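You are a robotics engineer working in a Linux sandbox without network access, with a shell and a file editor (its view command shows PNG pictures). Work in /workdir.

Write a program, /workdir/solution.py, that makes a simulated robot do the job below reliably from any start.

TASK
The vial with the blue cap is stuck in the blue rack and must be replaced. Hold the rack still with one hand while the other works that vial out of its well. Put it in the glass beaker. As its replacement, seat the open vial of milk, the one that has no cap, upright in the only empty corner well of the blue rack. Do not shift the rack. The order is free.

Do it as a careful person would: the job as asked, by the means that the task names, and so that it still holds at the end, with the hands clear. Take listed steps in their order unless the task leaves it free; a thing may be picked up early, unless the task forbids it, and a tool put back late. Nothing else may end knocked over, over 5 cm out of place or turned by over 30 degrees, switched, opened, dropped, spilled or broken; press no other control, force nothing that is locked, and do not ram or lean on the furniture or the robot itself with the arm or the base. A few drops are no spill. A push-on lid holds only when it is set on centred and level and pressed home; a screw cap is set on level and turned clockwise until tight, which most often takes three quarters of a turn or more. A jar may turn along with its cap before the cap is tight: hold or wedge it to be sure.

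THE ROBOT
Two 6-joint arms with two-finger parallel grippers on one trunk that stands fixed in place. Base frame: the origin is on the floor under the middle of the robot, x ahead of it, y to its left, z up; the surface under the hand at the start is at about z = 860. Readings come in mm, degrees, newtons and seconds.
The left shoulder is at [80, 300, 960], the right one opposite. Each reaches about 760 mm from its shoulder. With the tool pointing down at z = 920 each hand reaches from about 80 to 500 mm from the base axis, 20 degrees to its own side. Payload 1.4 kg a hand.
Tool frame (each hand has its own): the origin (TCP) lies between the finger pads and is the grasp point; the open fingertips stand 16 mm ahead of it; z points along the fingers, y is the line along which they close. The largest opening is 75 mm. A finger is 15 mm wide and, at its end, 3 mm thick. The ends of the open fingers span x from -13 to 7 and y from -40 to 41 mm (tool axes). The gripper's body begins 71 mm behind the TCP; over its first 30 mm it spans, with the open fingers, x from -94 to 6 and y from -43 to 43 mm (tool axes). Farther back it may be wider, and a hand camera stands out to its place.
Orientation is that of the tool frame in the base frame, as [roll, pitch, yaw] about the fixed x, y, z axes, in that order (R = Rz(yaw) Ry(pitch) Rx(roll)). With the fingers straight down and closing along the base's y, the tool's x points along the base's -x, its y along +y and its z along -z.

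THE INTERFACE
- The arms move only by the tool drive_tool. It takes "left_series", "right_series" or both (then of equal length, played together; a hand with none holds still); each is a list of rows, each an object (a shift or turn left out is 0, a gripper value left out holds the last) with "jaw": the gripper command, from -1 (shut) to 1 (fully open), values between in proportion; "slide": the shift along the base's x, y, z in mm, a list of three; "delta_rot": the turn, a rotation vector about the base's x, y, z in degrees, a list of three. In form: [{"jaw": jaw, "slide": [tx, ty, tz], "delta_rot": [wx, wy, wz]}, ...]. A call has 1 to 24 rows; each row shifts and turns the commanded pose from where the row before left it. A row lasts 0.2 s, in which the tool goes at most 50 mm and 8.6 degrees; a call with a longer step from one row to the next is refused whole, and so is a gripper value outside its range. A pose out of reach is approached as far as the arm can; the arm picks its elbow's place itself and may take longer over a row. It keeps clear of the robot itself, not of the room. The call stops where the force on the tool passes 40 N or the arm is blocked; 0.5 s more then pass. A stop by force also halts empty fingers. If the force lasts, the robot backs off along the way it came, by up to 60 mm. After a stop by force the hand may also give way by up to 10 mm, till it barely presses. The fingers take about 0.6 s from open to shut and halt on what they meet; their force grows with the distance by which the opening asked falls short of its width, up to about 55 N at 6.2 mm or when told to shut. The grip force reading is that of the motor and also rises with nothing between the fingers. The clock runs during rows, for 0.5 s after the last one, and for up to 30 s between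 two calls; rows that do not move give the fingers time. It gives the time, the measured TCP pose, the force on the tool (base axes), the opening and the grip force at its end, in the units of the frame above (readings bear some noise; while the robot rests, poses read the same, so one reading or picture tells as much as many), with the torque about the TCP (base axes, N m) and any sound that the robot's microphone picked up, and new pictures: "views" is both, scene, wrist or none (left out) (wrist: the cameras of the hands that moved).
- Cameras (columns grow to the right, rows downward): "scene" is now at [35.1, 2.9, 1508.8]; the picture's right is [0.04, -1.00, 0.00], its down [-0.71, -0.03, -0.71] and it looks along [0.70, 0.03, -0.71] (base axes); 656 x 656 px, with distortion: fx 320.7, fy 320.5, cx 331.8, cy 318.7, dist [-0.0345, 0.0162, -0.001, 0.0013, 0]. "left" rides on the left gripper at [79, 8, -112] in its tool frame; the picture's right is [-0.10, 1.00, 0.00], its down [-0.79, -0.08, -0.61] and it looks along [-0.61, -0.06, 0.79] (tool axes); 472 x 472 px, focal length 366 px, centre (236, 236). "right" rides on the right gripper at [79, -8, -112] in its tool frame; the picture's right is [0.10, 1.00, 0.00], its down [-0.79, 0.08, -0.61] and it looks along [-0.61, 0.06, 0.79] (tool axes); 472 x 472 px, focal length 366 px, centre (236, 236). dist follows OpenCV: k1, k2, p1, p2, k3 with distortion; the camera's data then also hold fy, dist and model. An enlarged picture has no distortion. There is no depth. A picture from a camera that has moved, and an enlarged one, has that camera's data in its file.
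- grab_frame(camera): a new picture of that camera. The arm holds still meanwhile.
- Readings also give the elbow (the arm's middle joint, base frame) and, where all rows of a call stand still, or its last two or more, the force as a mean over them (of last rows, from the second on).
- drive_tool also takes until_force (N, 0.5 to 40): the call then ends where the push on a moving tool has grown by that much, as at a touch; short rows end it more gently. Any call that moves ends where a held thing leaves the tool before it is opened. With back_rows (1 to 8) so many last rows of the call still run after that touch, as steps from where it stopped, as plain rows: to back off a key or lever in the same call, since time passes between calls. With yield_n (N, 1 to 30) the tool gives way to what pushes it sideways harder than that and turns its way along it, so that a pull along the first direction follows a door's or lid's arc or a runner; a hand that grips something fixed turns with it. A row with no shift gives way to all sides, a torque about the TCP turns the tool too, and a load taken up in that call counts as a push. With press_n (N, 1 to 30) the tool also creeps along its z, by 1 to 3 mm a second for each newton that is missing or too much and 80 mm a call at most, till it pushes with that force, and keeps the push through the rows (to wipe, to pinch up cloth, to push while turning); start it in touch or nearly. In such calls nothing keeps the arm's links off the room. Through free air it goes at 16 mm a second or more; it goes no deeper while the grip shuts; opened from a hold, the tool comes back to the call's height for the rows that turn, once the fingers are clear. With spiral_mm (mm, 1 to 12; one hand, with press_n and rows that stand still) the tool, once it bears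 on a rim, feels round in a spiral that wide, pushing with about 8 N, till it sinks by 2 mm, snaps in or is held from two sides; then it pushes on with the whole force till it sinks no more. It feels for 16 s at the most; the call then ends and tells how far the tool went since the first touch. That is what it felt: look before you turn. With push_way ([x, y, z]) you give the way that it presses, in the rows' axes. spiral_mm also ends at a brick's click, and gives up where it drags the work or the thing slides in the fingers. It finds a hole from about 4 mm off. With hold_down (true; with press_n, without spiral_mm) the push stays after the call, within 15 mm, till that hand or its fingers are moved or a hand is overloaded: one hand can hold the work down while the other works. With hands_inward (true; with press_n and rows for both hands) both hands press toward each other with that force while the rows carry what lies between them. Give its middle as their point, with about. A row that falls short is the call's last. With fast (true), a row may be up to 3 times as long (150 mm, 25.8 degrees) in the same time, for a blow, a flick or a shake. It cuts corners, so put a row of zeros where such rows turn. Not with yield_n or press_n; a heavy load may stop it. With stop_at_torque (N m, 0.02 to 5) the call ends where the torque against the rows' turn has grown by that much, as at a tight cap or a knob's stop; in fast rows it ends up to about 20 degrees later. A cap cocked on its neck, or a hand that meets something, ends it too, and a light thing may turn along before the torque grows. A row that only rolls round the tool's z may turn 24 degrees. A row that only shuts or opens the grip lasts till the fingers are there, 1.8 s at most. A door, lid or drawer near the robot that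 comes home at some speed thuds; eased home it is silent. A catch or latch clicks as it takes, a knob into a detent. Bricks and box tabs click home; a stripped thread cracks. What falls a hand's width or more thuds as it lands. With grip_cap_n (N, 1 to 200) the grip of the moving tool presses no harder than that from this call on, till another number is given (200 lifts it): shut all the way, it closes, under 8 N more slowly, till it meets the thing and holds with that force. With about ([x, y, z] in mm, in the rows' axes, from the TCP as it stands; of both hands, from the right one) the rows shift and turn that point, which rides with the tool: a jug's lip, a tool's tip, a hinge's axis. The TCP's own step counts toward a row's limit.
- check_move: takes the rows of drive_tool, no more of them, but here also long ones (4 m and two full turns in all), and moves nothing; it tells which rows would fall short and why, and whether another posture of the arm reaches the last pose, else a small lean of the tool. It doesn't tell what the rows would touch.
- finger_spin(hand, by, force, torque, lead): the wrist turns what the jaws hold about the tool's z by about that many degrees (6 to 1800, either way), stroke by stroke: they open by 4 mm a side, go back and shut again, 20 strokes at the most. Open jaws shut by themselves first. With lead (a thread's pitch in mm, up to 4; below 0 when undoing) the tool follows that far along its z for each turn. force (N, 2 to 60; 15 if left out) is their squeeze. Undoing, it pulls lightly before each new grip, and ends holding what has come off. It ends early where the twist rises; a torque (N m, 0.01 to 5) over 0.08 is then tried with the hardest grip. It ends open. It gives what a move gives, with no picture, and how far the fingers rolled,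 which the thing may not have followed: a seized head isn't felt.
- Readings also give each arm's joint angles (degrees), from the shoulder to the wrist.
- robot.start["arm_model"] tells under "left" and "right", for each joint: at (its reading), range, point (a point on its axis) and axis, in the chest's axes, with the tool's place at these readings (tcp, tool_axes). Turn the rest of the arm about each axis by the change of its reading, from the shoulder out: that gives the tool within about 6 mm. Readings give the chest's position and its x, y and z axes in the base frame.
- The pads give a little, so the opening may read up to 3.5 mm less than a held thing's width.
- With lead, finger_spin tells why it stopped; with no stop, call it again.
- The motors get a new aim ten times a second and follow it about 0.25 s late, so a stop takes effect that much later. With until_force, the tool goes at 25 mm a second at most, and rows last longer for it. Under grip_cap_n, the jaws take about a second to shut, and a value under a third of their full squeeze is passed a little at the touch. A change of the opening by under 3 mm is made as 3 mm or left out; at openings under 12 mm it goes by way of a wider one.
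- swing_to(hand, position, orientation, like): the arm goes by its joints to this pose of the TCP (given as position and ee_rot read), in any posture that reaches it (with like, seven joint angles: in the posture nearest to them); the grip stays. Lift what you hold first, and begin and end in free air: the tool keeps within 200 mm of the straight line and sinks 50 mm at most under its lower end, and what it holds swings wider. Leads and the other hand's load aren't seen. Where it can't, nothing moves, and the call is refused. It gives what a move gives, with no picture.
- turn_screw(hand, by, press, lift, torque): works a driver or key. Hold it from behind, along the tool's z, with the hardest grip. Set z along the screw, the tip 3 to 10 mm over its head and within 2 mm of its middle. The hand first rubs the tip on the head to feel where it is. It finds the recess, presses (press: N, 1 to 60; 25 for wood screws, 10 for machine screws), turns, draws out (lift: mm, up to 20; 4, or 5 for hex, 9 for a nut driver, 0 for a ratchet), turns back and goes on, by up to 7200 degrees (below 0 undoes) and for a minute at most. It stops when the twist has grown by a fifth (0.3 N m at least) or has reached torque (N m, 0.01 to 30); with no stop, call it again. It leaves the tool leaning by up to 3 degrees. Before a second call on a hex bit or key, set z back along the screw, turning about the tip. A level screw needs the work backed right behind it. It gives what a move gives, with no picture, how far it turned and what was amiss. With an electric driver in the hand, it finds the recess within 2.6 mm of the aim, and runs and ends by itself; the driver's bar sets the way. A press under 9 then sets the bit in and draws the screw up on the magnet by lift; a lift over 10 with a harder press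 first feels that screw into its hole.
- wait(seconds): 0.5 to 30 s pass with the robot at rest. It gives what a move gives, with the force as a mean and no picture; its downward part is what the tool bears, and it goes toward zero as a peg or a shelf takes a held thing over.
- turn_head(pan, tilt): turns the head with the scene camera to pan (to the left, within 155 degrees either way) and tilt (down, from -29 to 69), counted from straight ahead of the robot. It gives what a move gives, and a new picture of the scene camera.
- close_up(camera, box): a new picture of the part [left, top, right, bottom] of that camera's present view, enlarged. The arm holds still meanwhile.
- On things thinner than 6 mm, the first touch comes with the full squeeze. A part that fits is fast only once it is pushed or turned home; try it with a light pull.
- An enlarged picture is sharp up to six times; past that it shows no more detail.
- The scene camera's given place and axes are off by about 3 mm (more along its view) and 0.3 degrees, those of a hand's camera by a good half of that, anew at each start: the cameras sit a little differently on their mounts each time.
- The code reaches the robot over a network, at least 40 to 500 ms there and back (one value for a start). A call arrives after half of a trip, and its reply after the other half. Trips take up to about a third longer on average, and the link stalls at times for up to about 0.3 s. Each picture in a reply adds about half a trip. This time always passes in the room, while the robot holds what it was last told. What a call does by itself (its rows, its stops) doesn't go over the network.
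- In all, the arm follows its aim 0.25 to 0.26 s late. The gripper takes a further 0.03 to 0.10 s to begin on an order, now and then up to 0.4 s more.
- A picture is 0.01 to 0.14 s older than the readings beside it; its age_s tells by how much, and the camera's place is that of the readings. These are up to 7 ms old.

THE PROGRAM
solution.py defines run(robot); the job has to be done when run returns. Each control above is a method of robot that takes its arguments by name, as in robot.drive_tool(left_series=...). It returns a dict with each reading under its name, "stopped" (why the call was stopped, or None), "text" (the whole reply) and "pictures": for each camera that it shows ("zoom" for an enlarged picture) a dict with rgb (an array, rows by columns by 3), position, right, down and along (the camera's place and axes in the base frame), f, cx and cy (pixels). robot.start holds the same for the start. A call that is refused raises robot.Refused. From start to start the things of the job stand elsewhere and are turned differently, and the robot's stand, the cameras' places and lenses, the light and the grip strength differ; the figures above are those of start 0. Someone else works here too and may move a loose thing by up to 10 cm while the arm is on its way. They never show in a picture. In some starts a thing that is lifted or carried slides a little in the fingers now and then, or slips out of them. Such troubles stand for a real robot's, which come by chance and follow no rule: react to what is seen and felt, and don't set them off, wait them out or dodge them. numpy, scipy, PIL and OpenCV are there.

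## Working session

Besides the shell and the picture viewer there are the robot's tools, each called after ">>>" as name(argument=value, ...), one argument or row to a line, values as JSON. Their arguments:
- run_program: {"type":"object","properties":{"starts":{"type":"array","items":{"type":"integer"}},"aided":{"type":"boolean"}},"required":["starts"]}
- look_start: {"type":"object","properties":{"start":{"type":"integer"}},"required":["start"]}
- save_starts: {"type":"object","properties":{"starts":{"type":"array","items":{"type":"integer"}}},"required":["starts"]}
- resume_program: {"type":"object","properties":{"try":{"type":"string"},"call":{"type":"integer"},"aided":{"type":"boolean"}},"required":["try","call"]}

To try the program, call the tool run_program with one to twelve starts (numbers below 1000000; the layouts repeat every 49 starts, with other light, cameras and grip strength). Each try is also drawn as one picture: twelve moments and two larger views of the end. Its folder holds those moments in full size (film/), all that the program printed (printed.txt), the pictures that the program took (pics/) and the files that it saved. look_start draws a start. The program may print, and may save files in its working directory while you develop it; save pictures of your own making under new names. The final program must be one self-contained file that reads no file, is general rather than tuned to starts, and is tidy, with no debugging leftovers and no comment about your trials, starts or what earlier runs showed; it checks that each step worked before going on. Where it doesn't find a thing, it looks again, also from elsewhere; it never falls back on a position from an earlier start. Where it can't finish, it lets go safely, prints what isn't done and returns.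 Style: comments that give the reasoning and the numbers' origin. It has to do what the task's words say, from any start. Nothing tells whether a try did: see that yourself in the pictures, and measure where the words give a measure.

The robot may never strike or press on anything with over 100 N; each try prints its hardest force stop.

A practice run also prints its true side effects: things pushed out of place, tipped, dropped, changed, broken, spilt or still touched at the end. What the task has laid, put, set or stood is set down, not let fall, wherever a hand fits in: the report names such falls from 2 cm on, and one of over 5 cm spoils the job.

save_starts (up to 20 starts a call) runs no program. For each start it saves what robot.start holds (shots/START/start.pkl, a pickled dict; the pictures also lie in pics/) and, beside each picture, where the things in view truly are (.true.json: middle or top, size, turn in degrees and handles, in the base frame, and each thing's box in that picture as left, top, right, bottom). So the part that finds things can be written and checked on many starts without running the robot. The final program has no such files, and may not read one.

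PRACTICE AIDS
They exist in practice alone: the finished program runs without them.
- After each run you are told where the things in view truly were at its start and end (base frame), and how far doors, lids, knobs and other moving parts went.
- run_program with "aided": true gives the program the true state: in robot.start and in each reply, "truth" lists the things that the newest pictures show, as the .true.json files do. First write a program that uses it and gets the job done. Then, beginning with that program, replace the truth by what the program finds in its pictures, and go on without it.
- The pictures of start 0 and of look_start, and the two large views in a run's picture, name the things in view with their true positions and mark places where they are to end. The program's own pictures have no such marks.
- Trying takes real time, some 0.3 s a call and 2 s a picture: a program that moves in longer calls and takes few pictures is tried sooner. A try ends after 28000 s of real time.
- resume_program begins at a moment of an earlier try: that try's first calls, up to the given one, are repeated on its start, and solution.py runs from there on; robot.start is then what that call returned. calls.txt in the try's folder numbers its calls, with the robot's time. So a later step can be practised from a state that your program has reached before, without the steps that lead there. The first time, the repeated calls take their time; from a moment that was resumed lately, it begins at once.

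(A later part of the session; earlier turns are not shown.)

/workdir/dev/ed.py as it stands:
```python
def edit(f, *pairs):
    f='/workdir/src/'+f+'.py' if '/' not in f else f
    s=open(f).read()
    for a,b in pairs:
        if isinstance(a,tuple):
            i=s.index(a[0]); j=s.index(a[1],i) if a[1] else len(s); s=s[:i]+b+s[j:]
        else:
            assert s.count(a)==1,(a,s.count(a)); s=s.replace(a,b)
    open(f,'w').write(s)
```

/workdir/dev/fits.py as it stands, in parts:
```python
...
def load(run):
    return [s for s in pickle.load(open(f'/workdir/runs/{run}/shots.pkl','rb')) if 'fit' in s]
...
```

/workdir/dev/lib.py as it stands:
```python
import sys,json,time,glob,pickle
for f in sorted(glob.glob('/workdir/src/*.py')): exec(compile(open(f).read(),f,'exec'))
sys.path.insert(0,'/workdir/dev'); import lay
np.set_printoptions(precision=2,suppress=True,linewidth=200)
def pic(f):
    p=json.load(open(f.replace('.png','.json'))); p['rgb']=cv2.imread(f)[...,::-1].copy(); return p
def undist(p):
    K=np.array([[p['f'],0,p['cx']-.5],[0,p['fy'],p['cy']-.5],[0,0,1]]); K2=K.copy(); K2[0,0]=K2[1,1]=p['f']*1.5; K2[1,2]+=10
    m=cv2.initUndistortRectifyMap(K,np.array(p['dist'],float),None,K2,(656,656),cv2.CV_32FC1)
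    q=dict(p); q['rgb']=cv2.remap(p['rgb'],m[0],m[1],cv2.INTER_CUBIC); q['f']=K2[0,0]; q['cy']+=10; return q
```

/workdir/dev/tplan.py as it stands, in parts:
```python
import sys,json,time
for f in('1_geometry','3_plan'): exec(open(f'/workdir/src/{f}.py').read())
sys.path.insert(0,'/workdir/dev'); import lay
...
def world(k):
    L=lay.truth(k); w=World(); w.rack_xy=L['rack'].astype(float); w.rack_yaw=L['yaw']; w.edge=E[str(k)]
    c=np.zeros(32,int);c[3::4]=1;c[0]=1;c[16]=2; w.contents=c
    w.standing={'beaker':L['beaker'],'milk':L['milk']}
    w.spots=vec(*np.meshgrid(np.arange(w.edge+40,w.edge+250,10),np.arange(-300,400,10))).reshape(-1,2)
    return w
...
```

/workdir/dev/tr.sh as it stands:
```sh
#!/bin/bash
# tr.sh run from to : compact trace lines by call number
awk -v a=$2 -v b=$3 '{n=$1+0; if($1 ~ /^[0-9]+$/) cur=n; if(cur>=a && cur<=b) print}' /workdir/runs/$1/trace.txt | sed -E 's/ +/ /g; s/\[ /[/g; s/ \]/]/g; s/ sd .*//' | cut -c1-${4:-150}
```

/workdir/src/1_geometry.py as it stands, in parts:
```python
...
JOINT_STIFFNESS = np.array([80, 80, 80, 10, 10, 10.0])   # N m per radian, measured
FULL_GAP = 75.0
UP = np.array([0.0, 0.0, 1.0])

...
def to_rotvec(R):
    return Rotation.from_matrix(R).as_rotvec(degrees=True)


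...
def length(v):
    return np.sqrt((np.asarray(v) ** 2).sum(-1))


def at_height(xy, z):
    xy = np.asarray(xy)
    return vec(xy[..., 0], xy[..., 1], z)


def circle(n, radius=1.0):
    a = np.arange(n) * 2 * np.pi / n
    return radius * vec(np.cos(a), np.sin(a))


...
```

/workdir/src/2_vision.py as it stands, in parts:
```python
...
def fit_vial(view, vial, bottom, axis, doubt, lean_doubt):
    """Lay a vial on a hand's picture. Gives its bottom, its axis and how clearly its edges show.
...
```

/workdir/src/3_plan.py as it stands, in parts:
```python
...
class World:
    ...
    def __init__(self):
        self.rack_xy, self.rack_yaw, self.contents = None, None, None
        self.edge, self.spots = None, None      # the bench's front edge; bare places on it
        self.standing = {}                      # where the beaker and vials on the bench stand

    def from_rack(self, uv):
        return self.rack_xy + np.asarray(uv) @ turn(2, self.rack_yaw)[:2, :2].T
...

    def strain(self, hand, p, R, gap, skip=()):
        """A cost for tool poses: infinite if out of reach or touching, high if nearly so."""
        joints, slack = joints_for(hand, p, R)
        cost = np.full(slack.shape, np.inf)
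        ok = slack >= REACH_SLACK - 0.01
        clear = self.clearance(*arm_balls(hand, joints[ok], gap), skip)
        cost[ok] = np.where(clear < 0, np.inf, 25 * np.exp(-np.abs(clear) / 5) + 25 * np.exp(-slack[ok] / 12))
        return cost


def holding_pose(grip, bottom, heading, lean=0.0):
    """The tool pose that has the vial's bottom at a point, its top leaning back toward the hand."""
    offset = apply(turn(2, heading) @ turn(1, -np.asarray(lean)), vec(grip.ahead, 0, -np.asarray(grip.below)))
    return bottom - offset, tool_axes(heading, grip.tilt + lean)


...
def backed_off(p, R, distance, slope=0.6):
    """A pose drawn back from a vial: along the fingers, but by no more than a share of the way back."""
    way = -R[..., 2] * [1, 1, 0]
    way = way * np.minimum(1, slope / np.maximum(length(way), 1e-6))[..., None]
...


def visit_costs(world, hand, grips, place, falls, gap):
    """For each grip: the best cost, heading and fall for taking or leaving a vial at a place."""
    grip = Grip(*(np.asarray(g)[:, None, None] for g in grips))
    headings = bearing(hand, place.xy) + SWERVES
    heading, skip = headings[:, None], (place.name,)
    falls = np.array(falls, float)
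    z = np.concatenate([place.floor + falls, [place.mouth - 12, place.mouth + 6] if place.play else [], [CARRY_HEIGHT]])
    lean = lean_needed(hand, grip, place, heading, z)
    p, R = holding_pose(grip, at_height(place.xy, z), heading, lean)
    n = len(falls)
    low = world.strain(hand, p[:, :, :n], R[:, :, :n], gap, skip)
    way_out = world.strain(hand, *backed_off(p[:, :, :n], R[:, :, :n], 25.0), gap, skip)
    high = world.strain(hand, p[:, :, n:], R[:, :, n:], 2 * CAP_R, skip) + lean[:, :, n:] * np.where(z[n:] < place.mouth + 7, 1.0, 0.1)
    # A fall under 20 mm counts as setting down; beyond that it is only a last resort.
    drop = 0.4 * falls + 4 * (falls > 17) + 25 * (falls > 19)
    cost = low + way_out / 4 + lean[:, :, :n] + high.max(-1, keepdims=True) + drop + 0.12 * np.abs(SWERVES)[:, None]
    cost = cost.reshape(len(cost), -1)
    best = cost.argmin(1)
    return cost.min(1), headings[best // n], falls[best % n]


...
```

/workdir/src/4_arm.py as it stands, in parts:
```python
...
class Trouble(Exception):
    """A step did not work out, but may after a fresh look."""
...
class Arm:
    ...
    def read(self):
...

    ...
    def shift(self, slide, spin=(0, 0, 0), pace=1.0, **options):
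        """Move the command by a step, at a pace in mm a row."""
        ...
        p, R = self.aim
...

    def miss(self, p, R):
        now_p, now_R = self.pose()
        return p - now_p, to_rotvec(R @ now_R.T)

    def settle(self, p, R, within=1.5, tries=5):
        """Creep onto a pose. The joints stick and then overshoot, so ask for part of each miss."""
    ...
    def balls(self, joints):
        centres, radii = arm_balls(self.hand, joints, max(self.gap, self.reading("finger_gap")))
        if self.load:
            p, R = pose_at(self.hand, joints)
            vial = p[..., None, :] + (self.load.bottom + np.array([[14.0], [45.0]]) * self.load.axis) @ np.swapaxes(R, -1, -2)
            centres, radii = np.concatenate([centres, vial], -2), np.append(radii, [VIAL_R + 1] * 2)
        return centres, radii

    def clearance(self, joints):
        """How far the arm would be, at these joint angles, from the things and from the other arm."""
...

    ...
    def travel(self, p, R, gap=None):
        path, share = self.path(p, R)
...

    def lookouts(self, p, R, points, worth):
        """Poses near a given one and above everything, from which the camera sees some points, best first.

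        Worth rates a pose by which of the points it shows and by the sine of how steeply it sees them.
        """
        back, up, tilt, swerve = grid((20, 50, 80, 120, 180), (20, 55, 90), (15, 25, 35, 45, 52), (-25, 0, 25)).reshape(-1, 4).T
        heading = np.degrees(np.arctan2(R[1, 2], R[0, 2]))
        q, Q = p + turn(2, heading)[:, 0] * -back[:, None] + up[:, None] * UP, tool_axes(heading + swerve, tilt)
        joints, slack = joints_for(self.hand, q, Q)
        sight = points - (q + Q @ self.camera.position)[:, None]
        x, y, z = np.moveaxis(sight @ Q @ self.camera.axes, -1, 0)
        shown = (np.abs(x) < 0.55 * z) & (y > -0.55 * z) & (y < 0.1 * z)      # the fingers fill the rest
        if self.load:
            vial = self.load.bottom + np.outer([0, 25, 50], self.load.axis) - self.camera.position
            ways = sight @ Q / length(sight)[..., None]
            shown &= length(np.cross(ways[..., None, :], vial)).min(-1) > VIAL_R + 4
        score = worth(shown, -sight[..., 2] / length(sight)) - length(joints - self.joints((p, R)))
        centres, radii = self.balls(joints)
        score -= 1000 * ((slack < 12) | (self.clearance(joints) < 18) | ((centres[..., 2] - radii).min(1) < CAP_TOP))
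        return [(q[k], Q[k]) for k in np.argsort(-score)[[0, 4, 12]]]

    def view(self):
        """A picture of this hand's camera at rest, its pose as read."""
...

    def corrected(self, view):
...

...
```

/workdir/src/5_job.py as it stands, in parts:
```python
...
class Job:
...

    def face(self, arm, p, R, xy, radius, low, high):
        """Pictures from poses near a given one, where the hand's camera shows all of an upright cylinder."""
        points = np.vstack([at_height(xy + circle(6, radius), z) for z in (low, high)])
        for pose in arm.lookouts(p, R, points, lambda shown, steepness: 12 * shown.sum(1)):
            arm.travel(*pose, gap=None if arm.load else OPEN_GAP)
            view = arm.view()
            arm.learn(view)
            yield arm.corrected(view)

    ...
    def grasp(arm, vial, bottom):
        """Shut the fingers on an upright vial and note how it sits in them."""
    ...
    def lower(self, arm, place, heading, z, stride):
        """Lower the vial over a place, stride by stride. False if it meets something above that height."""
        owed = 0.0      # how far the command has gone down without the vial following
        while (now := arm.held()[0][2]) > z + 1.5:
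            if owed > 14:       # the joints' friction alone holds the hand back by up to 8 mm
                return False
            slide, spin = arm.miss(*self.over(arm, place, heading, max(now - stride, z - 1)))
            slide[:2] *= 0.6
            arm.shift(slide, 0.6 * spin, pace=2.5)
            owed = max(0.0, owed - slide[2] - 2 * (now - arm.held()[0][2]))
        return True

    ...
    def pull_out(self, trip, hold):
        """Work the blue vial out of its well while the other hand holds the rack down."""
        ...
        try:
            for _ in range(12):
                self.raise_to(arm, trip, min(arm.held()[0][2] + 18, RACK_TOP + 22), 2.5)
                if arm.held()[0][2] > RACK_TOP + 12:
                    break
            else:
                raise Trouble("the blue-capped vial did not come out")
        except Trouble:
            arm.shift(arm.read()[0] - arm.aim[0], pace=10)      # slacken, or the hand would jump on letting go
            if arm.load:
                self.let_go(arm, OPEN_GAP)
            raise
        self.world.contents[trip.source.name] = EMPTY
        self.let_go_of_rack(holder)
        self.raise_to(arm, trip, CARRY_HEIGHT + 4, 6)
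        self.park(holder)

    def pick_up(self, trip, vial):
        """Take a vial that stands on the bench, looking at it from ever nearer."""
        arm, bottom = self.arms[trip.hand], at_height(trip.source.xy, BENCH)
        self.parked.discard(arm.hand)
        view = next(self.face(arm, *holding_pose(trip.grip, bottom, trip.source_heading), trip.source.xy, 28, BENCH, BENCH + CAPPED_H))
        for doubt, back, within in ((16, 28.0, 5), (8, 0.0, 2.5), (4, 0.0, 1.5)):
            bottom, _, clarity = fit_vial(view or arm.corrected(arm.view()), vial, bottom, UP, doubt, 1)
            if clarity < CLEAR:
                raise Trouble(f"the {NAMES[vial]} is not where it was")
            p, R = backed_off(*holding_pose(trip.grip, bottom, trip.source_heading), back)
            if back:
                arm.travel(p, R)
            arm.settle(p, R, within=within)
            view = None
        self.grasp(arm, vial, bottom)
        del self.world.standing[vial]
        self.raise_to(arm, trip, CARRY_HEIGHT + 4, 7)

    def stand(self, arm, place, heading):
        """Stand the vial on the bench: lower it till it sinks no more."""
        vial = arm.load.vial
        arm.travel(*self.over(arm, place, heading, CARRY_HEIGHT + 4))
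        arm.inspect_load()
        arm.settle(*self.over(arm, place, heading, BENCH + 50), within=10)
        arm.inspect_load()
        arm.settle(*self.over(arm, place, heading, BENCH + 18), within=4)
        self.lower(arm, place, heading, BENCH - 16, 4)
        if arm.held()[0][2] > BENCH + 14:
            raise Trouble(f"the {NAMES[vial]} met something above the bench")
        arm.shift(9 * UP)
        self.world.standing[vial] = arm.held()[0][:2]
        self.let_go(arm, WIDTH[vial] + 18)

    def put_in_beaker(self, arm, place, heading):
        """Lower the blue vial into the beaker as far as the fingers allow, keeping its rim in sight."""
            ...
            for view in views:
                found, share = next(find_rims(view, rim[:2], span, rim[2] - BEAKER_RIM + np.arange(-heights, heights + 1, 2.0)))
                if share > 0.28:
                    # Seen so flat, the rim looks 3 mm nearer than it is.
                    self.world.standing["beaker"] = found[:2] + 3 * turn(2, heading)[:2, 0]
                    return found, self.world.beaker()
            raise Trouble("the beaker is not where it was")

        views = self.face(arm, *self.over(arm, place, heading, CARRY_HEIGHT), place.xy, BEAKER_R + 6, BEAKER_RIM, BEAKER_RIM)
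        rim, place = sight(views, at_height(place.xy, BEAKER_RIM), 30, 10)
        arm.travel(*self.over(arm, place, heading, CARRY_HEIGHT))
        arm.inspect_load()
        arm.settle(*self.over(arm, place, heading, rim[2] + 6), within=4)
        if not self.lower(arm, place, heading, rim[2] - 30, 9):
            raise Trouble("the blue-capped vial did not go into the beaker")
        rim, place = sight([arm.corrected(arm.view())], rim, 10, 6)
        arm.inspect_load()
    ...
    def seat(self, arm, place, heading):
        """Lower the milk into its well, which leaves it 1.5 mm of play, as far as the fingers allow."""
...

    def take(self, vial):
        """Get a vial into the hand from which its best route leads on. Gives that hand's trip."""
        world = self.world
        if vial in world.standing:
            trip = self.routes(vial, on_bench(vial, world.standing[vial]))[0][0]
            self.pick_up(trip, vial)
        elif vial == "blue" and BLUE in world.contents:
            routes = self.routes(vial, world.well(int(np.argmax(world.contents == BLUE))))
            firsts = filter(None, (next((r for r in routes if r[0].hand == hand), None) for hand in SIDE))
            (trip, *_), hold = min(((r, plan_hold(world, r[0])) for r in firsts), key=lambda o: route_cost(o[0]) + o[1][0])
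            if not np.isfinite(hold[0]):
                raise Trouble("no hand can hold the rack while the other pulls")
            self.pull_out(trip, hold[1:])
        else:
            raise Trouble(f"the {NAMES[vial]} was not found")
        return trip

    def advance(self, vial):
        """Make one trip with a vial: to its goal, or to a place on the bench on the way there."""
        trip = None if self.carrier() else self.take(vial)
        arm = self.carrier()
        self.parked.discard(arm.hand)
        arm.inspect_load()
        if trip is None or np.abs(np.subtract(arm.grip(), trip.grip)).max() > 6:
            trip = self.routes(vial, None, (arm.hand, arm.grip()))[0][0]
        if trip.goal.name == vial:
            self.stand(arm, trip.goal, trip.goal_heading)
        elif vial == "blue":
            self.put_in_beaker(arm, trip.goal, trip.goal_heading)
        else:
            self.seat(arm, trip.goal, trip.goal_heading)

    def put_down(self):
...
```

```bash
cd /workdir; dev/tr.sh 023_start61 125 152 150 | grep -v "park\|head"; cat dev/fits.py; cd dev; python fits.py 023_start61 127 134 141 146 154 159
```

```text
 find_milk [499.6 -111.8] 0.99
125> plan_routes L t44 a5 b77 s-10/+0 f9 c31
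126 239.0 L face [424.1 -9. 1029.4] lag [-0.1 2.3 2.] [0.2 -0.1 0.5] F [-6 5 -5] gap 63.7 0
127 view face TRUE beaker[601. -277.6] vial[499. -108.6 860.] t0
127 learn left 40 err [-2.6 -3.6 3.7 -0.6 -1.1 0.6] change [-1.2 -1.5 -0.8 -0. 0.2 -0.2]
127 fit milk [494.5 -101.9 865.4] moved [-11. 1.9 5.4] lean [-0.2 -0.2] 0.17 ERR [-8.3 0.4 5.4] tilt 0
Setback: the vial of milk is not where it was.
 find_beaker [598.8 -279.5] 0.86
 find_cap [608.8 -284.5] 0.91
 find_milk [499.1 -111.6] 0.99
132> plan_routes L t44 a5 b77 s-10/+0 f9 c32
133 255.6 L face [421.4 -7.5 1027.9] lag [-2.4 3.6 0.6] [0.3 -0.2 0.4] F [-3 4 -3] gap 63.7 0
134 view face TRUE beaker[601. -277.6] vial[499. -108.6 860.] t0
134 learn left 46 err [-2.6 -3.7 3.6 -0.6 -1.1 0.6] change [-0.1 -0.1 -0.1 0. 0. -0.]
134 fit milk [495. -102.4 864.7] moved [-9.7 2.4 4.7] lean [-0.7 0.] 0.17 ERR [-7.8 0.7 4.7] tilt 0
Setback: the vial of milk is not where it was.
 find_beaker [598.8 -279.4] 0.87
 find_cap [608.8 -284.5] 0.91
 find_milk [498.5 -111.4] 0.98
139> plan_routes L t44 a5 b77 s-10/+0 f9 c32
140 272.0 L face [422.1 -8.8 1029.5] lag [-1.2 2.1 2.1] [0.2 -0.3 0.6] F [-3 2 -2] gap 63.7 0
141 view face TRUE beaker[601. -277.6] vial[499. -108.6 860.] t0
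141 learn left 45 err [-2.6 -3.7 3.7 -0.6 -1.1 0.6] change [0.1 -0. 0. -0. 0. -0.]
141 fit milk [495.2 -102.8 864.4] moved [-8.8 2.6 4.4] lean [-0.2 -0.1] 0.18 ERR [-7.1 0.5 4.4] tilt 0
142 276.4 L pick_up [481.1 -81.6 972.2] lag [-0.6 3.3 8.] [0. -0.5 0.] F [1 0 2] gap 63.7 0
143 278.3 L pick_up [481.8 -82.9 963.3] lag [-0.4 4.2 4.3] [0.4 -0.3 0.2] F [-3 4 -2] gap 63.7 0
144 view pick_up TRUE beaker[601. -277.6] vial[499. -108.6 860.] t0
144 fit milk [502.5 -102.6 866.1] moved [4.3 6. 1.7] lean [0. 0.] 0.16 ERR [-2.7 6.5 6.1] tilt 0
Setback: the vial of milk is not where it was.
145 282.2 L back_off [483.6 -85.4 980.2] lag [1.5 1.7 3.2] [0. -0.7 0.1] F [-10 8 -4] gap 63.7 0
146 284.4 L back_off [473.7 -74.9 1019.9] lag [1.7 -0.9 -9.4] [0.9 0.5 0.2] F [7 -7 2] gap 63.7 0
 find_beaker [598.7 -279.4] 0.86
 find_cap [608.8 -284.5] 0.91
 find_milk [499.4 -111.6] 0.99
152> plan_routes L t44 a5 b77 s-10/+0 f9 c32
from lib import *
from cal3 import montage
import cal3; cal3.DEBUG=DEBUG
def load(run):
    return [s for s in pickle.load(open(f'/workdir/runs/{run}/shots.pkl','rb')) if 'fit' in s]
def mkview(s):
    v=View(s['picture']); v.position,v.axes=s['position'],s['axes']; return v
def args(s):
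    if len(s['fit'])==5: return s['fit']
    vial,b,fr,d=s['fit']
    return (vial,b,fr[:,2],5,6) if s['load'] else (vial,b,UP,16 if d[0]>5 else 4,1)
def err(s,r):
    R=s['pose'][1]; H=turn(2,np.degrees(np.arctan2(R[1,2],R[0,2])))
    ts=[x for x in s['truth'] if x['name']=='spare vial']
    if not ts: return np.full(3,np.nan),-1,np.degrees(r[1]@H)[:2]
    t=min(ts,key=lambda x:length(x['mine']-r[0]-38*r[1])); return (r[0]+38*r[1]-t['mine'])@H,t['tilt'],np.degrees(r[1]@H)[:2]
if __name__=='__main__':
    ims=[];raw='raw' in sys.argv
    for a in sys.argv[1:]:
        if a=='raw': continue
        if '_' in a: S={s['n']:s for s in load(a)}; run=a; continue
        s=S[int(a)]; t=time.time(); r=fit_vial(mkview(s),*args(s)); e=err(s,r); print(run,a,*e,'%.2f %.2f %.1fs'%(r[2],DEBUG['match'],time.time()-t))
        if raw: DEBUG['pixels']=DEBUG['pixels'][::12]
        im=cal3.draw(s['picture']); cv2.putText(im,f'{run} {a}',(4,16),0,0.5,(0,255,255),1); ims.append(im)
    montage(ims)
023_start61 127 [-8.25  0.37  5.38] 0 [-0.24 -0.17] 0.17 0.30 1.0s
023_start61 134 [-7.78  0.73  4.72] 0 [-0.67  0.03] 0.17 0.29 0.9s
023_start61 141 [-7.06  0.48  4.44] 0 [-0.24 -0.11] 0.18 0.34 0.7sTraceback (most recent call last):
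  File "/workdir/dev/fits.py", line 22, in <module>
    s=S[int(a)]; t=time.time(); r=fit_vial(mkview(s),*args(s)); e=err(s,r); print(run,a,*e,'%.2f %.2f %.1fs'%(r[2],DEBUG['match'],time.time()-t))
      ~^^^^^^^^
KeyError: 146
```

```bash
cd /workdir/dev; python fits.py 023_start61 127 144 raw 127 144 >/dev/null; python fits.py 023_start61 127 141 144; cat allfit.py neg.py | head -50; sed -n '/def draw/,/^def montage/p' cal3.py
```

```text
023_start61 127 [-8.25  0.37  5.38] 0 [-0.24 -0.17] 0.17 0.30 0.8s
023_start61 141 [-7.06  0.48  4.44] 0 [-0.24 -0.11] 0.18 0.34 0.7s
023_start61 144 [-2.65  6.46  6.11] 0 [0. 0.] 0.16 0.19 0.8s
from fits import *
for run in sys.argv[1:]:
    for s in load(run):
        a=list(args(s)); t0=time.time(); r=fit_vial(mkview(s),*a); e,t,lean=err(s,r); print(run[4:],s['n'],a[0],'H' if s['load'] else a[3],'%.2f %.2f'%(r[2],DEBUG['match']),e.round(1),'t%d'%t,lean.round(1),'%.1fs'%(time.time()-t0))
from fits import *
P=[];N=[]
for run in ('018_start1','018_start5','018_start7','018_start9','018_start10','018_start20'):
    for s in load(run):
        a=list(args(s)); v=mkview(s); r=fit_vial(v,*a); e,t,lean=err(s,r)
        kind=a[0]+(' hand' if s['load'] else ' far' if a[3]>5 else ' near')
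        P.append((kind,run,s['n'],r[2],DEBUG['match'],e,t,lean))
        if not s['load']:
            R=s['pose'][1]
            for sg in (-1,1):
                a2=list(a); a2[1]=r[0]+sg*(85 if a[3]>5 else 55)*R[:,1]; r2=fit_vial(v,*a2); N.append((kind,run,s['n'],r2[2],DEBUG['match'],length(r2[0]-r[0])))
for kind in sorted(set(p[0] for p in P)):
    Q=[p for p in P if p[0]==kind]; print(kind,len(Q),'clar',np.sort([q[3] for q in Q]).round(2)[[0,1,len(Q)//2,-1]],'match',np.sort([q[4] for q in Q]).round(2)[[0,1,len(Q)//2,-1]])
    Q=[p for p in N if p[0]==kind]
    if Q: print('    neg',' '.join('%.2f/%.2f/%d'%q[3:] for q in sorted(Q,key=lambda q:-q[3])[:6]))
for p in P:
    if p[3]<0.25: print(*p)
def draw(pic,crop=None,size=400):
    im=cv2.resize(np.ascontiguousarray(pic['rgb'][...,::-1]),None,fx=3,fy=3,interpolation=cv2.INTER_CUBIC)
    for q in DEBUG['pixels']: cv2.circle(im,tuple(np.round(q*3+1).astype(int)),max(1,int(np.ptp(DEBUG["pixels"],axis=0).max()/120)),(0,255,0),-1)
    for q in DEBUG['edges']: cv2.circle(im,tuple(np.round(q*3+1).astype(int)),1,(0,0,255),-1)
    c=DEBUG['pixels'].mean(0)*3; h=int(np.ptp(DEBUG['pixels'],axis=0).max()*3*0.56)
    im=cv2.getRectSubPix(im,(2*h,2*h),tuple(map(float,c)))
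    return np.ascontiguousarray(cv2.resize(im,(size,size),interpolation=cv2.INTER_AREA)[::-1,::-1])
def montage(ims,cols=4):
```

View /workdir/dev/a.png

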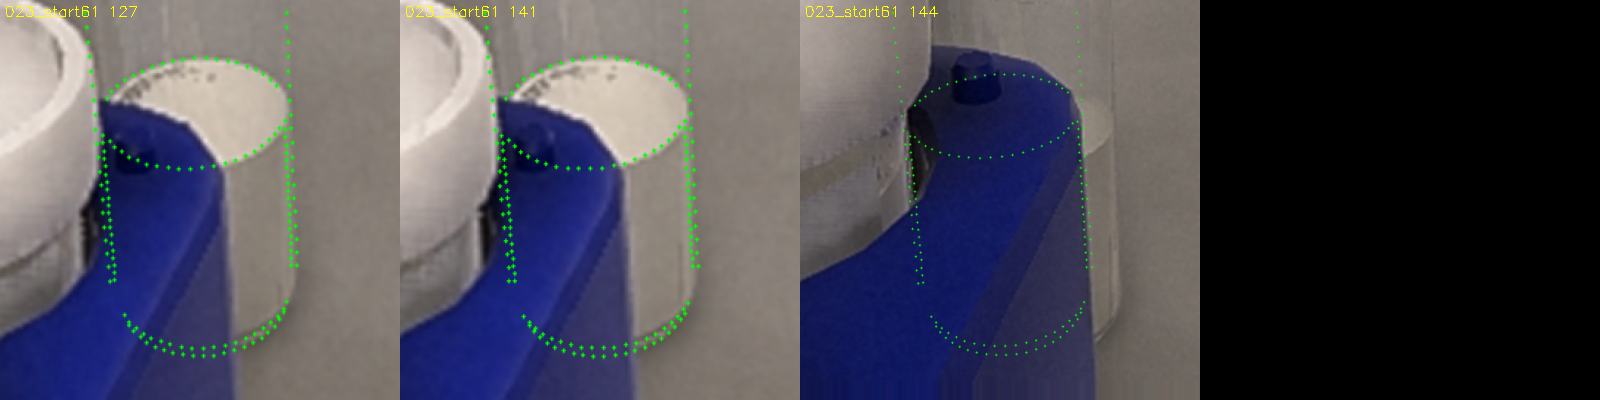

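```bash
cd /workdir/runs/022_start55; awk '{printf "%s:%s:%s ", $1,$2,substr($4,1,2)}' calls.txt | tr ' ' '\n' | sed -n 74,150p | tr '\n' ' '; echo; ls pics/*.png | sed 's/pics.//; s/.png//' | tr '\n' ' ' | cut -c1-1100; cat pics/$(ls pics | grep right.json | sed -n 5p) | tr -d ' \n' | cut -c1-500
```

```text
74:145.0:dr 75:146.1:dr 76:149.9:dr 77:151.4:dr 78:152.5:dr 79:155.7:dr 80:157.6:dr 81:158.9:dr 82:160.0:dr 83:162.1:dr 84:163.6:dr 85:168.0:dr 86:168.2:cl 87:174.5:dr 88:175.6:dr 89:180.2:dr 90:180.4:cl 91:183.1:dr 92:185.1:dr 93:186.6:dr 94:188.1:dr 95:189.6:dr 96:191.9:dr 97:197.3:dr 98:197.5:cl 99:198.2:cl 100:198.8:cl 101:199.3:cl 102:204.3:dr 103:205.5:dr 104:209.9:dr 105:210.1:cl 106:213.0:dr 107:214.6:dr 108:216.1:dr 109:217.6:dr 110:219.1:dr 111:220.4:dr 112:221.5:dr 113:221.8:cl 114:224.8:dr 115:226.5:dr 116:227.8:dr 117:229.1:dr 118:230.4:dr 119:231.7:dr 120:233.0:dr 121:234.9:dr 122:237.5:dr 123:238.8:dr 124:240.7:dr 125:242.8:dr 126:246.7:dr 127:247.0:cl 128:247.5:cl 129:248.3:cl 130:248.6:cl 131:255.2:dr 132:256.1:dr 133:257.2:dr 134:260.9:dr 135:262.4:dr 136:263.5:dr 137:266.6:dr 138:268.5:dr 139:269.9:dr 140:271.0:dr 141:273.1:dr 142:274.5:dr 143:275.8:dr 144:277.2:dr 145:279.9:dr 146:284.3:dr 147:284.5:cl 148:291.0:dr 149:292.1:dr 150:293.2:dr 
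000_left 000_right 000_scene 006_scene 007_zoom 008_zoom 009_zoom 010_zoom 011_zoom 015_right 018_right 030_left 033_left 037_left 057_zoom 060_zoom 065_zoom 090_zoom 091_zoom 092_zoom 093_zoom 096_right 099_right 104_right 109_zoom 111_right 114_zoom 123_zoom 124_zoom 125_zoom 126_zoom 129_right 131_zoom 139_right 140_zoom 151_right 156_zoom 157_zoom 158_zoom 159_zoom 163_left 166_left 171_left 179_zoom 182_left 183_zoom 188_left 189_zoom 194_left 195_zoom 206_zoom 210_left 211_zoom 233_zoom 234_zoom 235_zoom 
{"position":[366.6,-125.2,987.7],"right":[-0.6139,0.788,-0.0457],"down":[0.0638,0.1072,0.9922],"along":[0.7867,0.6062,-0.116],"f":365.5,"cx":236.0,"cy":236.0,"age_s":0.019}
```

```bash
cd /workdir; cat > dev/lagstat.py <<'E'
import re,glob,sys,numpy as np
for f in sorted(glob.glob('/workdir/runs/02[0-9]_*/trace.txt')):
    cur=[];out=[]
    def flush(nxt):
        if len(cur)>2: out.append('%s:z%d>%d lag %d..%d last%d'%(nxt[:5],cur[0][0],cur[-1][0],cur[0][1],max(c[1] for c in cur[:-3] or cur),cur[-1][1]))
        cur.clear()
    for l in open(f):
        m=re.match(r'\s*\d+\s+[\d.]+ [LR] (\w+)\s+\[(.*?)\] (?:b\[(.*?)\])? lag \[(.*?)\]',l)
        if not m: continue
        if m[1]=='lower' and m[3]: cur.append((float(m[3].split()[2]),float(m[4].split()[2])))
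        elif m[1] not in('lower',) and not (m[1] in('put_in_be','seat') and m[3]): flush(m[1])
    print(f.split('/')[-2][4:],' | '.join(out))
E
python dev/lagstat.py; dev/tr.sh 023_start55 56 70 130
```

```text
start10 stand:z876>857 lag 3..9 last20 | put_i:z947>874 lag -5..5 last3 | let_g:z943>888 lag 0..1 last1
start15 
start17 stand:z878>861 lag 6..14 last24 | put_i:z947>882 lag 0..4 last-10 | let_g:z942>893 lag -2..2 last1
start25 stand:z877>864 lag -8..9 last21 | put_i:z949>877 lag -8..1 last2 | stand:z875>858 lag 1..9 last20 | let_g:z942>892 lag -8..5 last6
start3 put_i:z948>878 lag -9..4 last3 | let_g:z944>887 lag 1..7 last9
start38 let_g:z944>892 lag -8..-1 last3
start40 put_i:z958>881 lag 6..7 last-1 | let_g:z937>889 lag -3..8 last10
start8 put_i:z949>876 lag 0..7 last6 | let_g:z916>894 lag -8..-8 last-10
start15 stand:z873>859 lag 4..6 last17 | put_i:z947>877 lag 0..5 last-11 | let_g:z940>887 lag -14..7 last11
start16 stand:z876>859 lag -3..11 last22 | put_i:z936>878 lag -8..-3 last4 | let_g:z952>887 lag 0..6 last3
start17 put_i:z937>879 lag -4..10 last0 | let_g:z940>895 lag -3..1 last2
start25 stand:z873>862 lag -8..4 last14 | put_i:z949>880 lag -8..9 last7 | stand:z875>858 lag 4..11 last23 | let_g:z945>886 lag -12..5 last4
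start36 stand:z878>858 lag -3..12 last22 | put_i:z955>878 lag -9..7 last6 | stand:z877>858 lag -3..10 last20 | let_g:z942>899 lag -12..6 last6
start38 put_i:z941>877 lag -11..5 last10 | let_g:z942>891 lag -7..5 last4
start55 stand:z874>861 lag 3..11 last22 | put_i:z937>873 lag -6..0 last5 | let_g:z942>889 lag -10..0 last-5
start61 stand:z878>861 lag -3..11 last22 | put_i:z943>878 lag -6..3 last5
 56 112.5 L stand [489.4 -34.7 959.7] b[494.8 -35.9 878.9] lag [-2. 0.9 3.3] [-0.4 -0.2 0.1] F [0 0 2] gap 38.8 56
 57 113.8 L lower [490.9 -35.1 955.3] b[496.2 -36.2 874.5] lag [-1.2 0.7 3.] [-0.4 -0.2 0.2] F [0 0 2] gap 38.8 56
 58 115.2 L lower [491.2 -35.9 952.] b[496.6 -37.2 871.2] lag [-0.8 -0.2 3.8] [-0.5 -0.2 0.2] F [-1 0 2] gap 38.8 56
 59 116.6 L lower [490.2 -35.7 949.5] b[495.3 -36.9 868.7] lag [-1.5 -0.6 5.3] [-0.5 -0.1 -0.1] F [2 -1 3] gap 38.8 56
 60 117.9 L lower [489.8 -35.2 944.8] b[494.9 -36.3 864.] lag [-2.2 -0.6 4.6] [-0.5 -0.1 -0.2] F [-1 -1 3] gap 38.8 56
 61 119.2 L lower [491.5 -34.8 943.6] b[497.2 -36.3 862.9] lag [-1.1 -0.3 7.6] [-0.8 -0.4 -0.2] F [0 0 3] gap 38.8 56
 62 120.5 L lower [491.8 -36.1 942.9] b[498. -38. 862.2] lag [-0.5 -1.4 11.] [-1.2 -0.9 -0.3] F [-2 2 3] gap 38.8 56
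 63 121.8 L lower [492.6 -36.6 942.5] b[499.1 -38.8 861.8] lag [0.8 -2.6 14.6] [-1.8 -1.6 -0.4] F [-4 3 3] gap 38.8 56
 64 123.1 L lower [492.6 -37.3 942.4] b[499.2 -39.5 861.7] lag [1.9 -4.3 18.4] [-2.3 -2.2 -0.4] F [-1 1 5] gap 38.8 56
 65 124.4 L lower [492.6 -37.3 942.4] b[499.3 -39.6 861.7] lag [3. -5.6 22.3] [-2.8 -2.8 -0.3] F [-1 2 4] gap 38.8 56
 66 126.9 L stand [493. -36.5 943.2] b[499.3 -38.4 862.4] lag [3.5 -4.9 14.] [-2.6 -2.5 -0.3] F [0 1 -1] gap 38.8 56
 67 128.2 L let_go [488.1 -32. 933.5] lag [-0.7 -1. 3.8] [-0.7 -0.6 -0.2] F [0 1 0] gap 59.8 0
 68 130.0 L back_off [485. -30.3 937.2] lag [-3.3 0.3 -11.] [0.5 0.8 -0.2] F [0 1 -3] gap 59.8 0
 69 131.7 L back_off [485.4 -30.4 955.6] lag [-3.1 0.4 -10.9] [0.5 0.8 -0.2] F [1 1 -2] gap 59.8 0
 70 133.8 L back_off [473.9 -20.9 1009.8] lag [-1.8 0.2 -10.5] [0.5 0.8 -0.1] F [1 -1 -2] gap 59.8 0
```

```bash
cd /workdir/dev; cat > e1.py <<'E'
from ed import edit
edit('1_geometry',("FULL_GAP = 75.0\n","CAMERA = np.array([79.0, 0.0, -112.0])          # a hand's camera in tool axes, as the task gives it\nFULL_GAP = 75.0\n"))
edit('3_plan',("""        self.standing = {}                      # where the beaker and vials on the bench stand
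""","""        self.standing = {}                      # where the beaker and vials on the bench stand
        self.setbacks = []                      # hand, point and heading of each visit that failed
"""),
("    def strain(self,",'''    def hidden(self, eyes, points, skip=()):
        """For each eye, which points lie behind the rack or a vial."""
        eyes = eyes[..., None, None, :]
        along = eyes + np.linspace(0.15, 0.85, 8)[:, None] * (points[:, None] - eyes)
        return self.clearance(along, np.zeros(1), skip) < 0

    def strain(self,'''),
("""    cost = cost.reshape(len(cost), -1)
""","""    if not place.play:      # on the bench, the hand has only its camera's sight of the vial to go by
        outline = np.vstack([at_height(place.xy + circle(3, VIAL_R), BENCH + height) for height in (8, 40)])
        usable = np.isfinite(cost)
        cost[usable] += 90 * world.hidden((p + R @ CAMERA)[:, :, :n][usable], outline, skip).mean(-1)
    for tried_hand, xy, tried_heading in world.setbacks:
        cost += (tried_hand == hand and length(xy - place.xy) < 15) * (10 + 15 * (np.abs(heading - tried_heading) < 12))
    cost = cost.reshape(len(cost), -1)
"""))
edit('4_arm',("""        if self.load:
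            vial = self.load.bottom + np.outer""","""        shown &= ~self.world.hidden(q + Q @ self.camera.position, points, skip)
        if self.load:
            vial = self.load.bottom + np.outer"""),
("def lookouts(self, p, R, points, worth):","def lookouts(self, p, R, points, worth, skip=()):"),
("    def miss(self, p, R):",'''    def lag(self):
        """How far the hand is from its command."""
        return self.read()[0] - self.aim[0]

    def slacken(self):
        """Command the pose that the hand has, so that it neither presses nor jumps on letting go."""
        self.shift(self.lag() - 3 * UP, to_rotvec(self.read()[1] @ self.aim[1].T), pace=6)

    def miss(self, p, R):'''))
edit('5_job',("def face(self, arm, p, R, xy, radius, low, high):","def face(self, arm, p, R, place, radius, low, high):"),
("at_height(xy + circle(6, radius), z) for z in (low, high)","at_height(place.xy + circle(6, radius), z) for z in (low, high)"),
("lambda shown, steepness: 12 * shown.sum(1))","lambda shown, steepness: 12 * shown.sum(1), (place.name,))"),
("CARRY_HEIGHT), place.xy, BEAKER_R + 6","CARRY_HEIGHT), place, BEAKER_R + 6"),
("""            if owed > 14:       # the joints' friction alone holds the hand back by up to 8 mm
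""","""            if owed > 10 and arm.lag()[2] > 15:     # the joints' friction alone holds the hand back by up to 11 mm
"""),
("""            arm.shift(arm.read()[0] - arm.aim[0], pace=10)      # slacken, or the hand would jump on letting go
""","""            arm.slacken()
"""),
("        arm.shift(9 * UP)\n","        arm.slacken()\n"),
(("    def pick_up(self","        self.grasp(arm, vial, bottom)"),'''    def pick_up(self, trip, vial):
        """Take a vial that stands on the bench, looking at it from ever nearer."""
        arm, bottom = self.arms[trip.hand], at_height(trip.source.xy, BENCH)
        self.parked.discard(arm.hand)
        views = self.face(arm, *holding_pose(trip.grip, bottom, trip.source_heading), trip.source, 24, BENCH + 5, BENCH + CAPPED_H)
        for doubt, back, within in ((16, 28.0, 5), (8, 0.0, 2.5), (4, 0.0, 1.5)):
            fits = (fit_vial(view, vial, bottom, UP, doubt, 1) for view in views or [arm.corrected(arm.view())])
            bottom = next((found for found, _, clarity in fits if clarity > CLEAR), None)
            if bottom is None:
                raise Trouble(f"the {NAMES[vial]} is not where it was")
            p, R = backed_off(*holding_pose(trip.grip, bottom, trip.source_heading), back)
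            if back:
                arm.travel(p, R)
            arm.settle(p, R, within=within)
            views = None
'''),
("""            self.pick_up(trip, vial)
""","""            with self.visiting(trip.hand, trip.source, trip.source_heading):
                self.pick_up(trip, vial)
"""),
("""            self.pull_out(trip, hold[1:])
""","""            with self.visiting(trip.hand, trip.source, trip.source_heading):
                self.pull_out(trip, hold[1:])
"""),
("""        if trip.goal.name == vial:
            self.stand(arm, trip.goal, trip.goal_heading)
        elif vial == "blue":
            self.put_in_beaker(arm, trip.goal, trip.goal_heading)
        else:
            self.seat(arm, trip.goal, trip.goal_heading)
""","""        leave = self.stand if trip.goal.name == vial else self.put_in_beaker if vial == "blue" else self.seat
        with self.visiting(arm.hand, trip.goal, trip.goal_heading):
            leave(arm, trip.goal, trip.goal_heading)
"""),
("    def take(self, vial):",'''    @contextlib.contextmanager
    def visiting(self, hand, place, heading):
        """Note a visit that fails, so that the next plan tries another heading or the other hand."""
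        try:
            yield
        except Trouble:
            self.world.setbacks.append((hand, place.xy, heading))
            raise

    def take(self, vial):'''))
E
python e1.py; python tplan.py > /tmp/plan_new.txt; cut -c1-175 /tmp/plan_new.txt | sed -E 's/ +/ /g'
```

```text
 0 y 16 L t52 a6 o15 s+0/+0 f16 c57 H[-92 -46] t62 c47 | NO MILK 4s
 1 y 108 L t44 a5 o15 s+0/+0 f0 c9 > R t50 a6 o15 s+0/+0 f16 c37 H[-138 0] t56 c34 | L t65 a7 o19 s+0/-20 f16 c46 4s
 2 y -6 L t52 a6 o15 s+0/+0 f0 c23 > R t42 a5 o15 s+0/+0 f16 c28 H[-92 -46] t83 c76 | NO MILK 4s
 3 y -1 R t52 a6 o15 s+0/+0 f16 c55 H[-138 0] t40 c26 | R t74 a11 o15 s+0/+0 f9 c79 5s
 4 y-101 L t36 a4 o15 s+0/+0 f0 c6 > R t48 a5 o15 s+0/+0 f16 c41 H[138 -46] t52 c31 | R t48 a5 o23 s+0/+0 f16 c16 5s
 5 y 180 L t52 a6 o15 s+0/+0 f0 c23 > R t44 a5 o15 s+0/+0 f16 c29 H[138 0] t65 c42 | L t52 a6 o23 s+0/+0 f16 c18 3s
 6 y 170 L t68 a7 o15 s-20/+0 f0 c29 > R t46 a5 o15 s+0/+0 f16 c30 H[138 0] t62 c42 | L t56 a6 o23 s+0/+0 f16 c21 3s
 7 y -93 R t62 a7 o12 s+10/+0 f18 c66 H[-92 0] t32 c23 | R t48 a5 o23 s+0/+0 f16 c14 4s
 8 y -25 L t44 a5 o15 s+0/+0 f0 c7 > R t48 a5 o15 s+0/+0 f16 c32 H[138 -46] t83 c78 | L t54 a6 o27 s+0/+10 f16 c34 4s
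 9 y -73 L t48 a5 o15 s+0/+0 f16 c37 H[138 0] t48 c30 | R t48 a5 o23 s+0/+0 f16 c13 3s
10 y 180 L t48 a5 o15 s+0/+0 f0 c8 > R t32 a4 o15 s+0/+0 f16 c24 H[0 0] t65 c66 | L t54 a6 o23 s+10/+0 f16 c22 4s
11 y -93 R t48 a5 o15 s+10/+0 f16 c48 H[-92 0] t28 c22 | R t42 a5 o23 s+0/+0 f16 c14 3s
12 y 103 L t52 a6 o15 s-30/+0 f0 c18 > R t46 a5 o15 s+0/+0 f16 c30 H[-92 0] t48 c26 | L t42 a5 o15 s+0/+0 f9 c36 4s
13 y 19 R t62 a7 o12 s+10/+0 f18 c71 H[-138 0] t46 c26 | L t59 a10 o15 s+0/+10 f42 c129 5s
14 y -10 L t48 a5 o15 s+0/+0 f0 c8 > R t46 a5 o15 s+0/+0 f16 c30 H[-92 -46] t83 c72 | L t65 a11 o27 s+0/+30 f14 c51 4s
15 y 75 L t46 a5 o15 s+0/+0 f0 c50 > R t56 a6 o15 s+0/+0 f18 c54 H[-138 0] t44 c26 | L t68 a7 o19 s+0/-30 f14 c50 3s
16 y 84 L t46 a5 o15 s+0/+0 f0 c33 > R t52 a6 o15 s+0/+0 f16 c39 H[-138 0] t56 c34 | L t65 a7 o23 s+0/-30 f14 c37 3s
17 y-169 L t59 a6 o15 s+0/+10 f18 c66 H[46 0] t62 c55 | L t36 a4 o23 s-10/+0 f16 c15 4s
18 y 113 L t44 a5 o15 s+0/+0 f0 c9 > R t48 a5 o15 s+0/+0 f16 c31 H[-138 0] t48 c28 | R t32 a4 o27 s+0/+0 f0 c0 > L t44 a5 o27 s+0/+0 f16 c15 5s
19 y 94 L t44 a5 o15 s+0/+0 f0 c22 > R t48 a5 o15 s+0/+0 f16 c31 H[-138 0] t48 c27 | L t48 a5 o23 s+0/-10 f16 c28 4s
20 y -89 L t48 a5 o15 s+0/+0 f0 c8 > R t48 a5 o15 s+0/+0 f16 c33 H[138 0] t48 c32 | R t48 a5 o23 s+0/+0 f16 c13 5s
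21 y-104 R t48 a5 o15 s+0/+0 f16 c47 H[-92 -46] t20 c23 | R t40 a5 o23 s+0/+0 f16 c12 3s
22 y 103 L t46 a5 o15 s+0/+0 f0 c13 > R t50 a6 o15 s+0/+0 f16 c37 H[-138 0] t62 c39 | L t44 a5 o23 s+0/+0 f16 c14 3s
23 y 151 L t48 a5 o15 s+0/+0 f0 c8 > R t59 a6 o15 s+0/+0 f18 c59 H[-46 0] t65 c54 | L t62 a7 o23 s+0/+0 f16 c36 3s
24 y 96 L t44 a5 o15 s+0/+0 f0 c22 > R t52 a6 o15 s+0/+0 f16 c38 H[-138 0] t62 c43 | R t40 a5 o27 s+0/+0 f0 c1 > L t54 a6 o27 s+0/-20 f16 c23 5s
25 y 89 L t48 a9 o15 s+10/+10 f0 c71 > R t52 a6 o15 s+0/+0 f16 c40 H[-138 0] t48 c28 | R t40 a5 o27 s+0/+0 f0 c1 > L t65 a7 o19 s+10/-20 f16 c35 5s
26 y 78 L t44 a5 o15 s+0/+0 f0 c18 > R t32 a4 o15 s+0/+0 f16 c24 H[-138 0] t48 c27 | R t52 a6 o27 s-20/+0 f0 c14 > L t46 a5 o23 s+0/+0 f16 c25 7s
27 y 76 L t44 a5 o15 s+0/+0 f16 c46 H[-138 0] t46 c26 | L t54 a6 o27 s+0/+45 f16 c39 3s
28 y-169 L t48 a5 o15 s+0/+0 f0 c9 > R t48 a5 o15 s+0/+0 f16 c31 H[138 0] t48 c28 | R t48 a5 o27 s+0/-10 f16 c17 5s
29 y 86 L t44 a5 o15 s+0/+0 f0 c11 > R t32 a4 o15 s+0/+0 f16 c23 H[-138 0] t40 c25 | L t65 a7 o19 s+10/-30 f16 c48 4s
30 y -88 L t36 a4 o15 s+0/+0 f0 c6 > R t48 a5 o15 s+0/+0 f16 c33 H[138 -46] t59 c35 | R t54 a6 o23 s+0/+0 f16 c20 6s
31 y 179 L t48 a5 o15 s+0/+0 f0 c8 > R t32 a4 o15 s+0/+0 f16 c24 H[138 0] t56 c34 | L t48 a5 o23 s+0/+0 f16 c13 5s
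33 y 178 L t48 a5 o15 s+0/+0 f0 c9 > R t50 a6 o15 s+0/+0 f16 c35 H[138 0] t54 c32 | L t62 a7 o23 s+0/+0 f16 c27 4s
34 y -81 R t50 a6 o15 s-20/+0 f16 c43 H[-92 0] t16 c23 | R t40 a5 o23 s+0/+0 f16 c12 4s
35 y -67 R t48 a5 o15 s-10/+0 f16 c48 H[-138 0] t12 c21 | R t48 a5 o23 s+0/+0 f16 c14 4s
36 y 91 L t46 a5 o15 s+0/+0 f0 c43 > R t48 a5 o15 s+0/+0 f16 c41 H[-138 0] t56 c34 | R t36 a4 o27 s+0/+0 f0 c1 > L t59 a6 o23 s+0/-20 f16 c29 5s
37 y -98 R t48 a5 o15 s+10/+0 f16 c49 H[-92 0] t32 c24 | R t48 a5 o23 s+0/+0 f16 c14 4s
38 y -91 R t65 a7 o12 s+10/+0 f18 c70 H[-92 -46] t20 c22 | R t48 a5 o23 s+0/+0 f16 c13 6s
39 y -79 L t46 a5 o15 s+0/+0 f0 c7 > R t52 a6 o15 s+0/+0 f16 c47 H[138 -46] t65 c42 | R t62 a7 o23 s+0/+0 f16 c27 6s
40 y 2 R t65 a7 o12 s+0/+0 f18 c66 H[92 0] t52 c42 | L t56 a10 o15 s+0/+0 f16 c67 6s
41 y-166 L t48 a5 o15 s+0/+0 f0 c9 > R t50 a6 o15 s+0/+0 f16 c45 H[138 0] t54 c31 | L t50 a6 o23 s+0/+0 f16 c18 4s
42 y 174 L t44 a5 o15 s+0/+0 f0 c7 > R t48 a5 o15 s+0/+0 f16 c31 H[138 0] t52 c31 | R t48 a5 o27 s+0/+10 f16 c18 5s
43 y 88 L t46 a5 o15 s+0/+20 f0 c52 > R t52 a6 o15 s+0/+0 f16 c55 H[-138 0] t46 c26 | L t59 a6 o23 s+0/-20 f16 c40 3s
44 y 155 L t48 a5 o15 s+0/+0 f0 c7 > R t40 a5 o15 s+0/+0 f16 c27 H[92 0] t62 c58 | L t65 a7 o23 s+0/+0 f16 c31 4s
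45 y-173 L t48 a5 o15 s+0/+0 f0 c8 > R t48 a5 o15 s+0/+0 f16 c31 H[138 0] t50 c30 | R t56 a6 o23 s+0/+0 f16 c25 4s
46 y 89 L t46 a5 o15 s+0/+0 f0 c18 > R t46 a5 o15 s+0/+0 f16 c30 H[-138 0] t48 c27 | R t56 a6 o27 s-30/+0 f0 c15 > L t46 a5 o23 s+0/+0 f16 c18 4s
47 y 176 L t46 a5 o15 s+0/+0 f0 c8 > R t42 a5 o15 s+0/+0 f16 c28 H[138 0] t52 c31 | R t54 a6 o19 s+0/+0 f16 c25 3s
48 y 92 L t44 a5 o15 s+0/+0 f0 c10 > R t32 a4 o15 s+0/+0 f16 c23 H[-138 0] t46 c26 | R t36 a4 o27 s+0/+0 f0 c1 > L t44 a5 o23 s+0/+0 f16 c15 4s
```

```bash
cd /workdir/dev; cat > e1.py <<'E'
from ed import edit
edit('3_plan',("outline = np.vstack([at_height(place.xy + circle(3, VIAL_R), BENCH + height) for height in (8, 40)])","outline = at_height(place.xy + circle(6, VIAL_R + 6), BENCH + 15)"))
E
python e1.py; python tplan.py 12 26 46 1 27| sed -E 's/ +/ /g'
```

```text
12 y 103 L t52 a6 o15 s-30/+0 f0 c18 > R t46 a5 o15 s+0/+0 f16 c30 H[-92 0] t48 c26 | L t46 a5 o15 s+30/+0 f9 c40 2s
26 y 78 L t44 a5 o15 s+0/+0 f0 c18 > R t32 a4 o15 s+0/+0 f16 c24 H[-138 0] t48 c27 | R t52 a6 o27 s-20/+0 f0 c14 > L t46 a5 o23 s+0/+0 f16 c25 3s
46 y 89 L t46 a5 o15 s+0/+0 f0 c18 > R t46 a5 o15 s+0/+0 f16 c30 H[-138 0] t48 c27 | R t56 a6 o27 s-30/+0 f0 c15 > L t46 a5 o23 s+0/+0 f16 c18 3s
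 1 y 108 L t44 a5 o15 s+0/+0 f0 c9 > R t50 a6 o15 s+0/+0 f16 c37 H[-138 0] t56 c34 | L t65 a7 o19 s+0/-20 f16 c46 2s
27 y 76 L t44 a5 o15 s+0/+0 f16 c46 H[-138 0] t46 c26 | L t54 a6 o27 s+0/+45 f16 c39 1s
```

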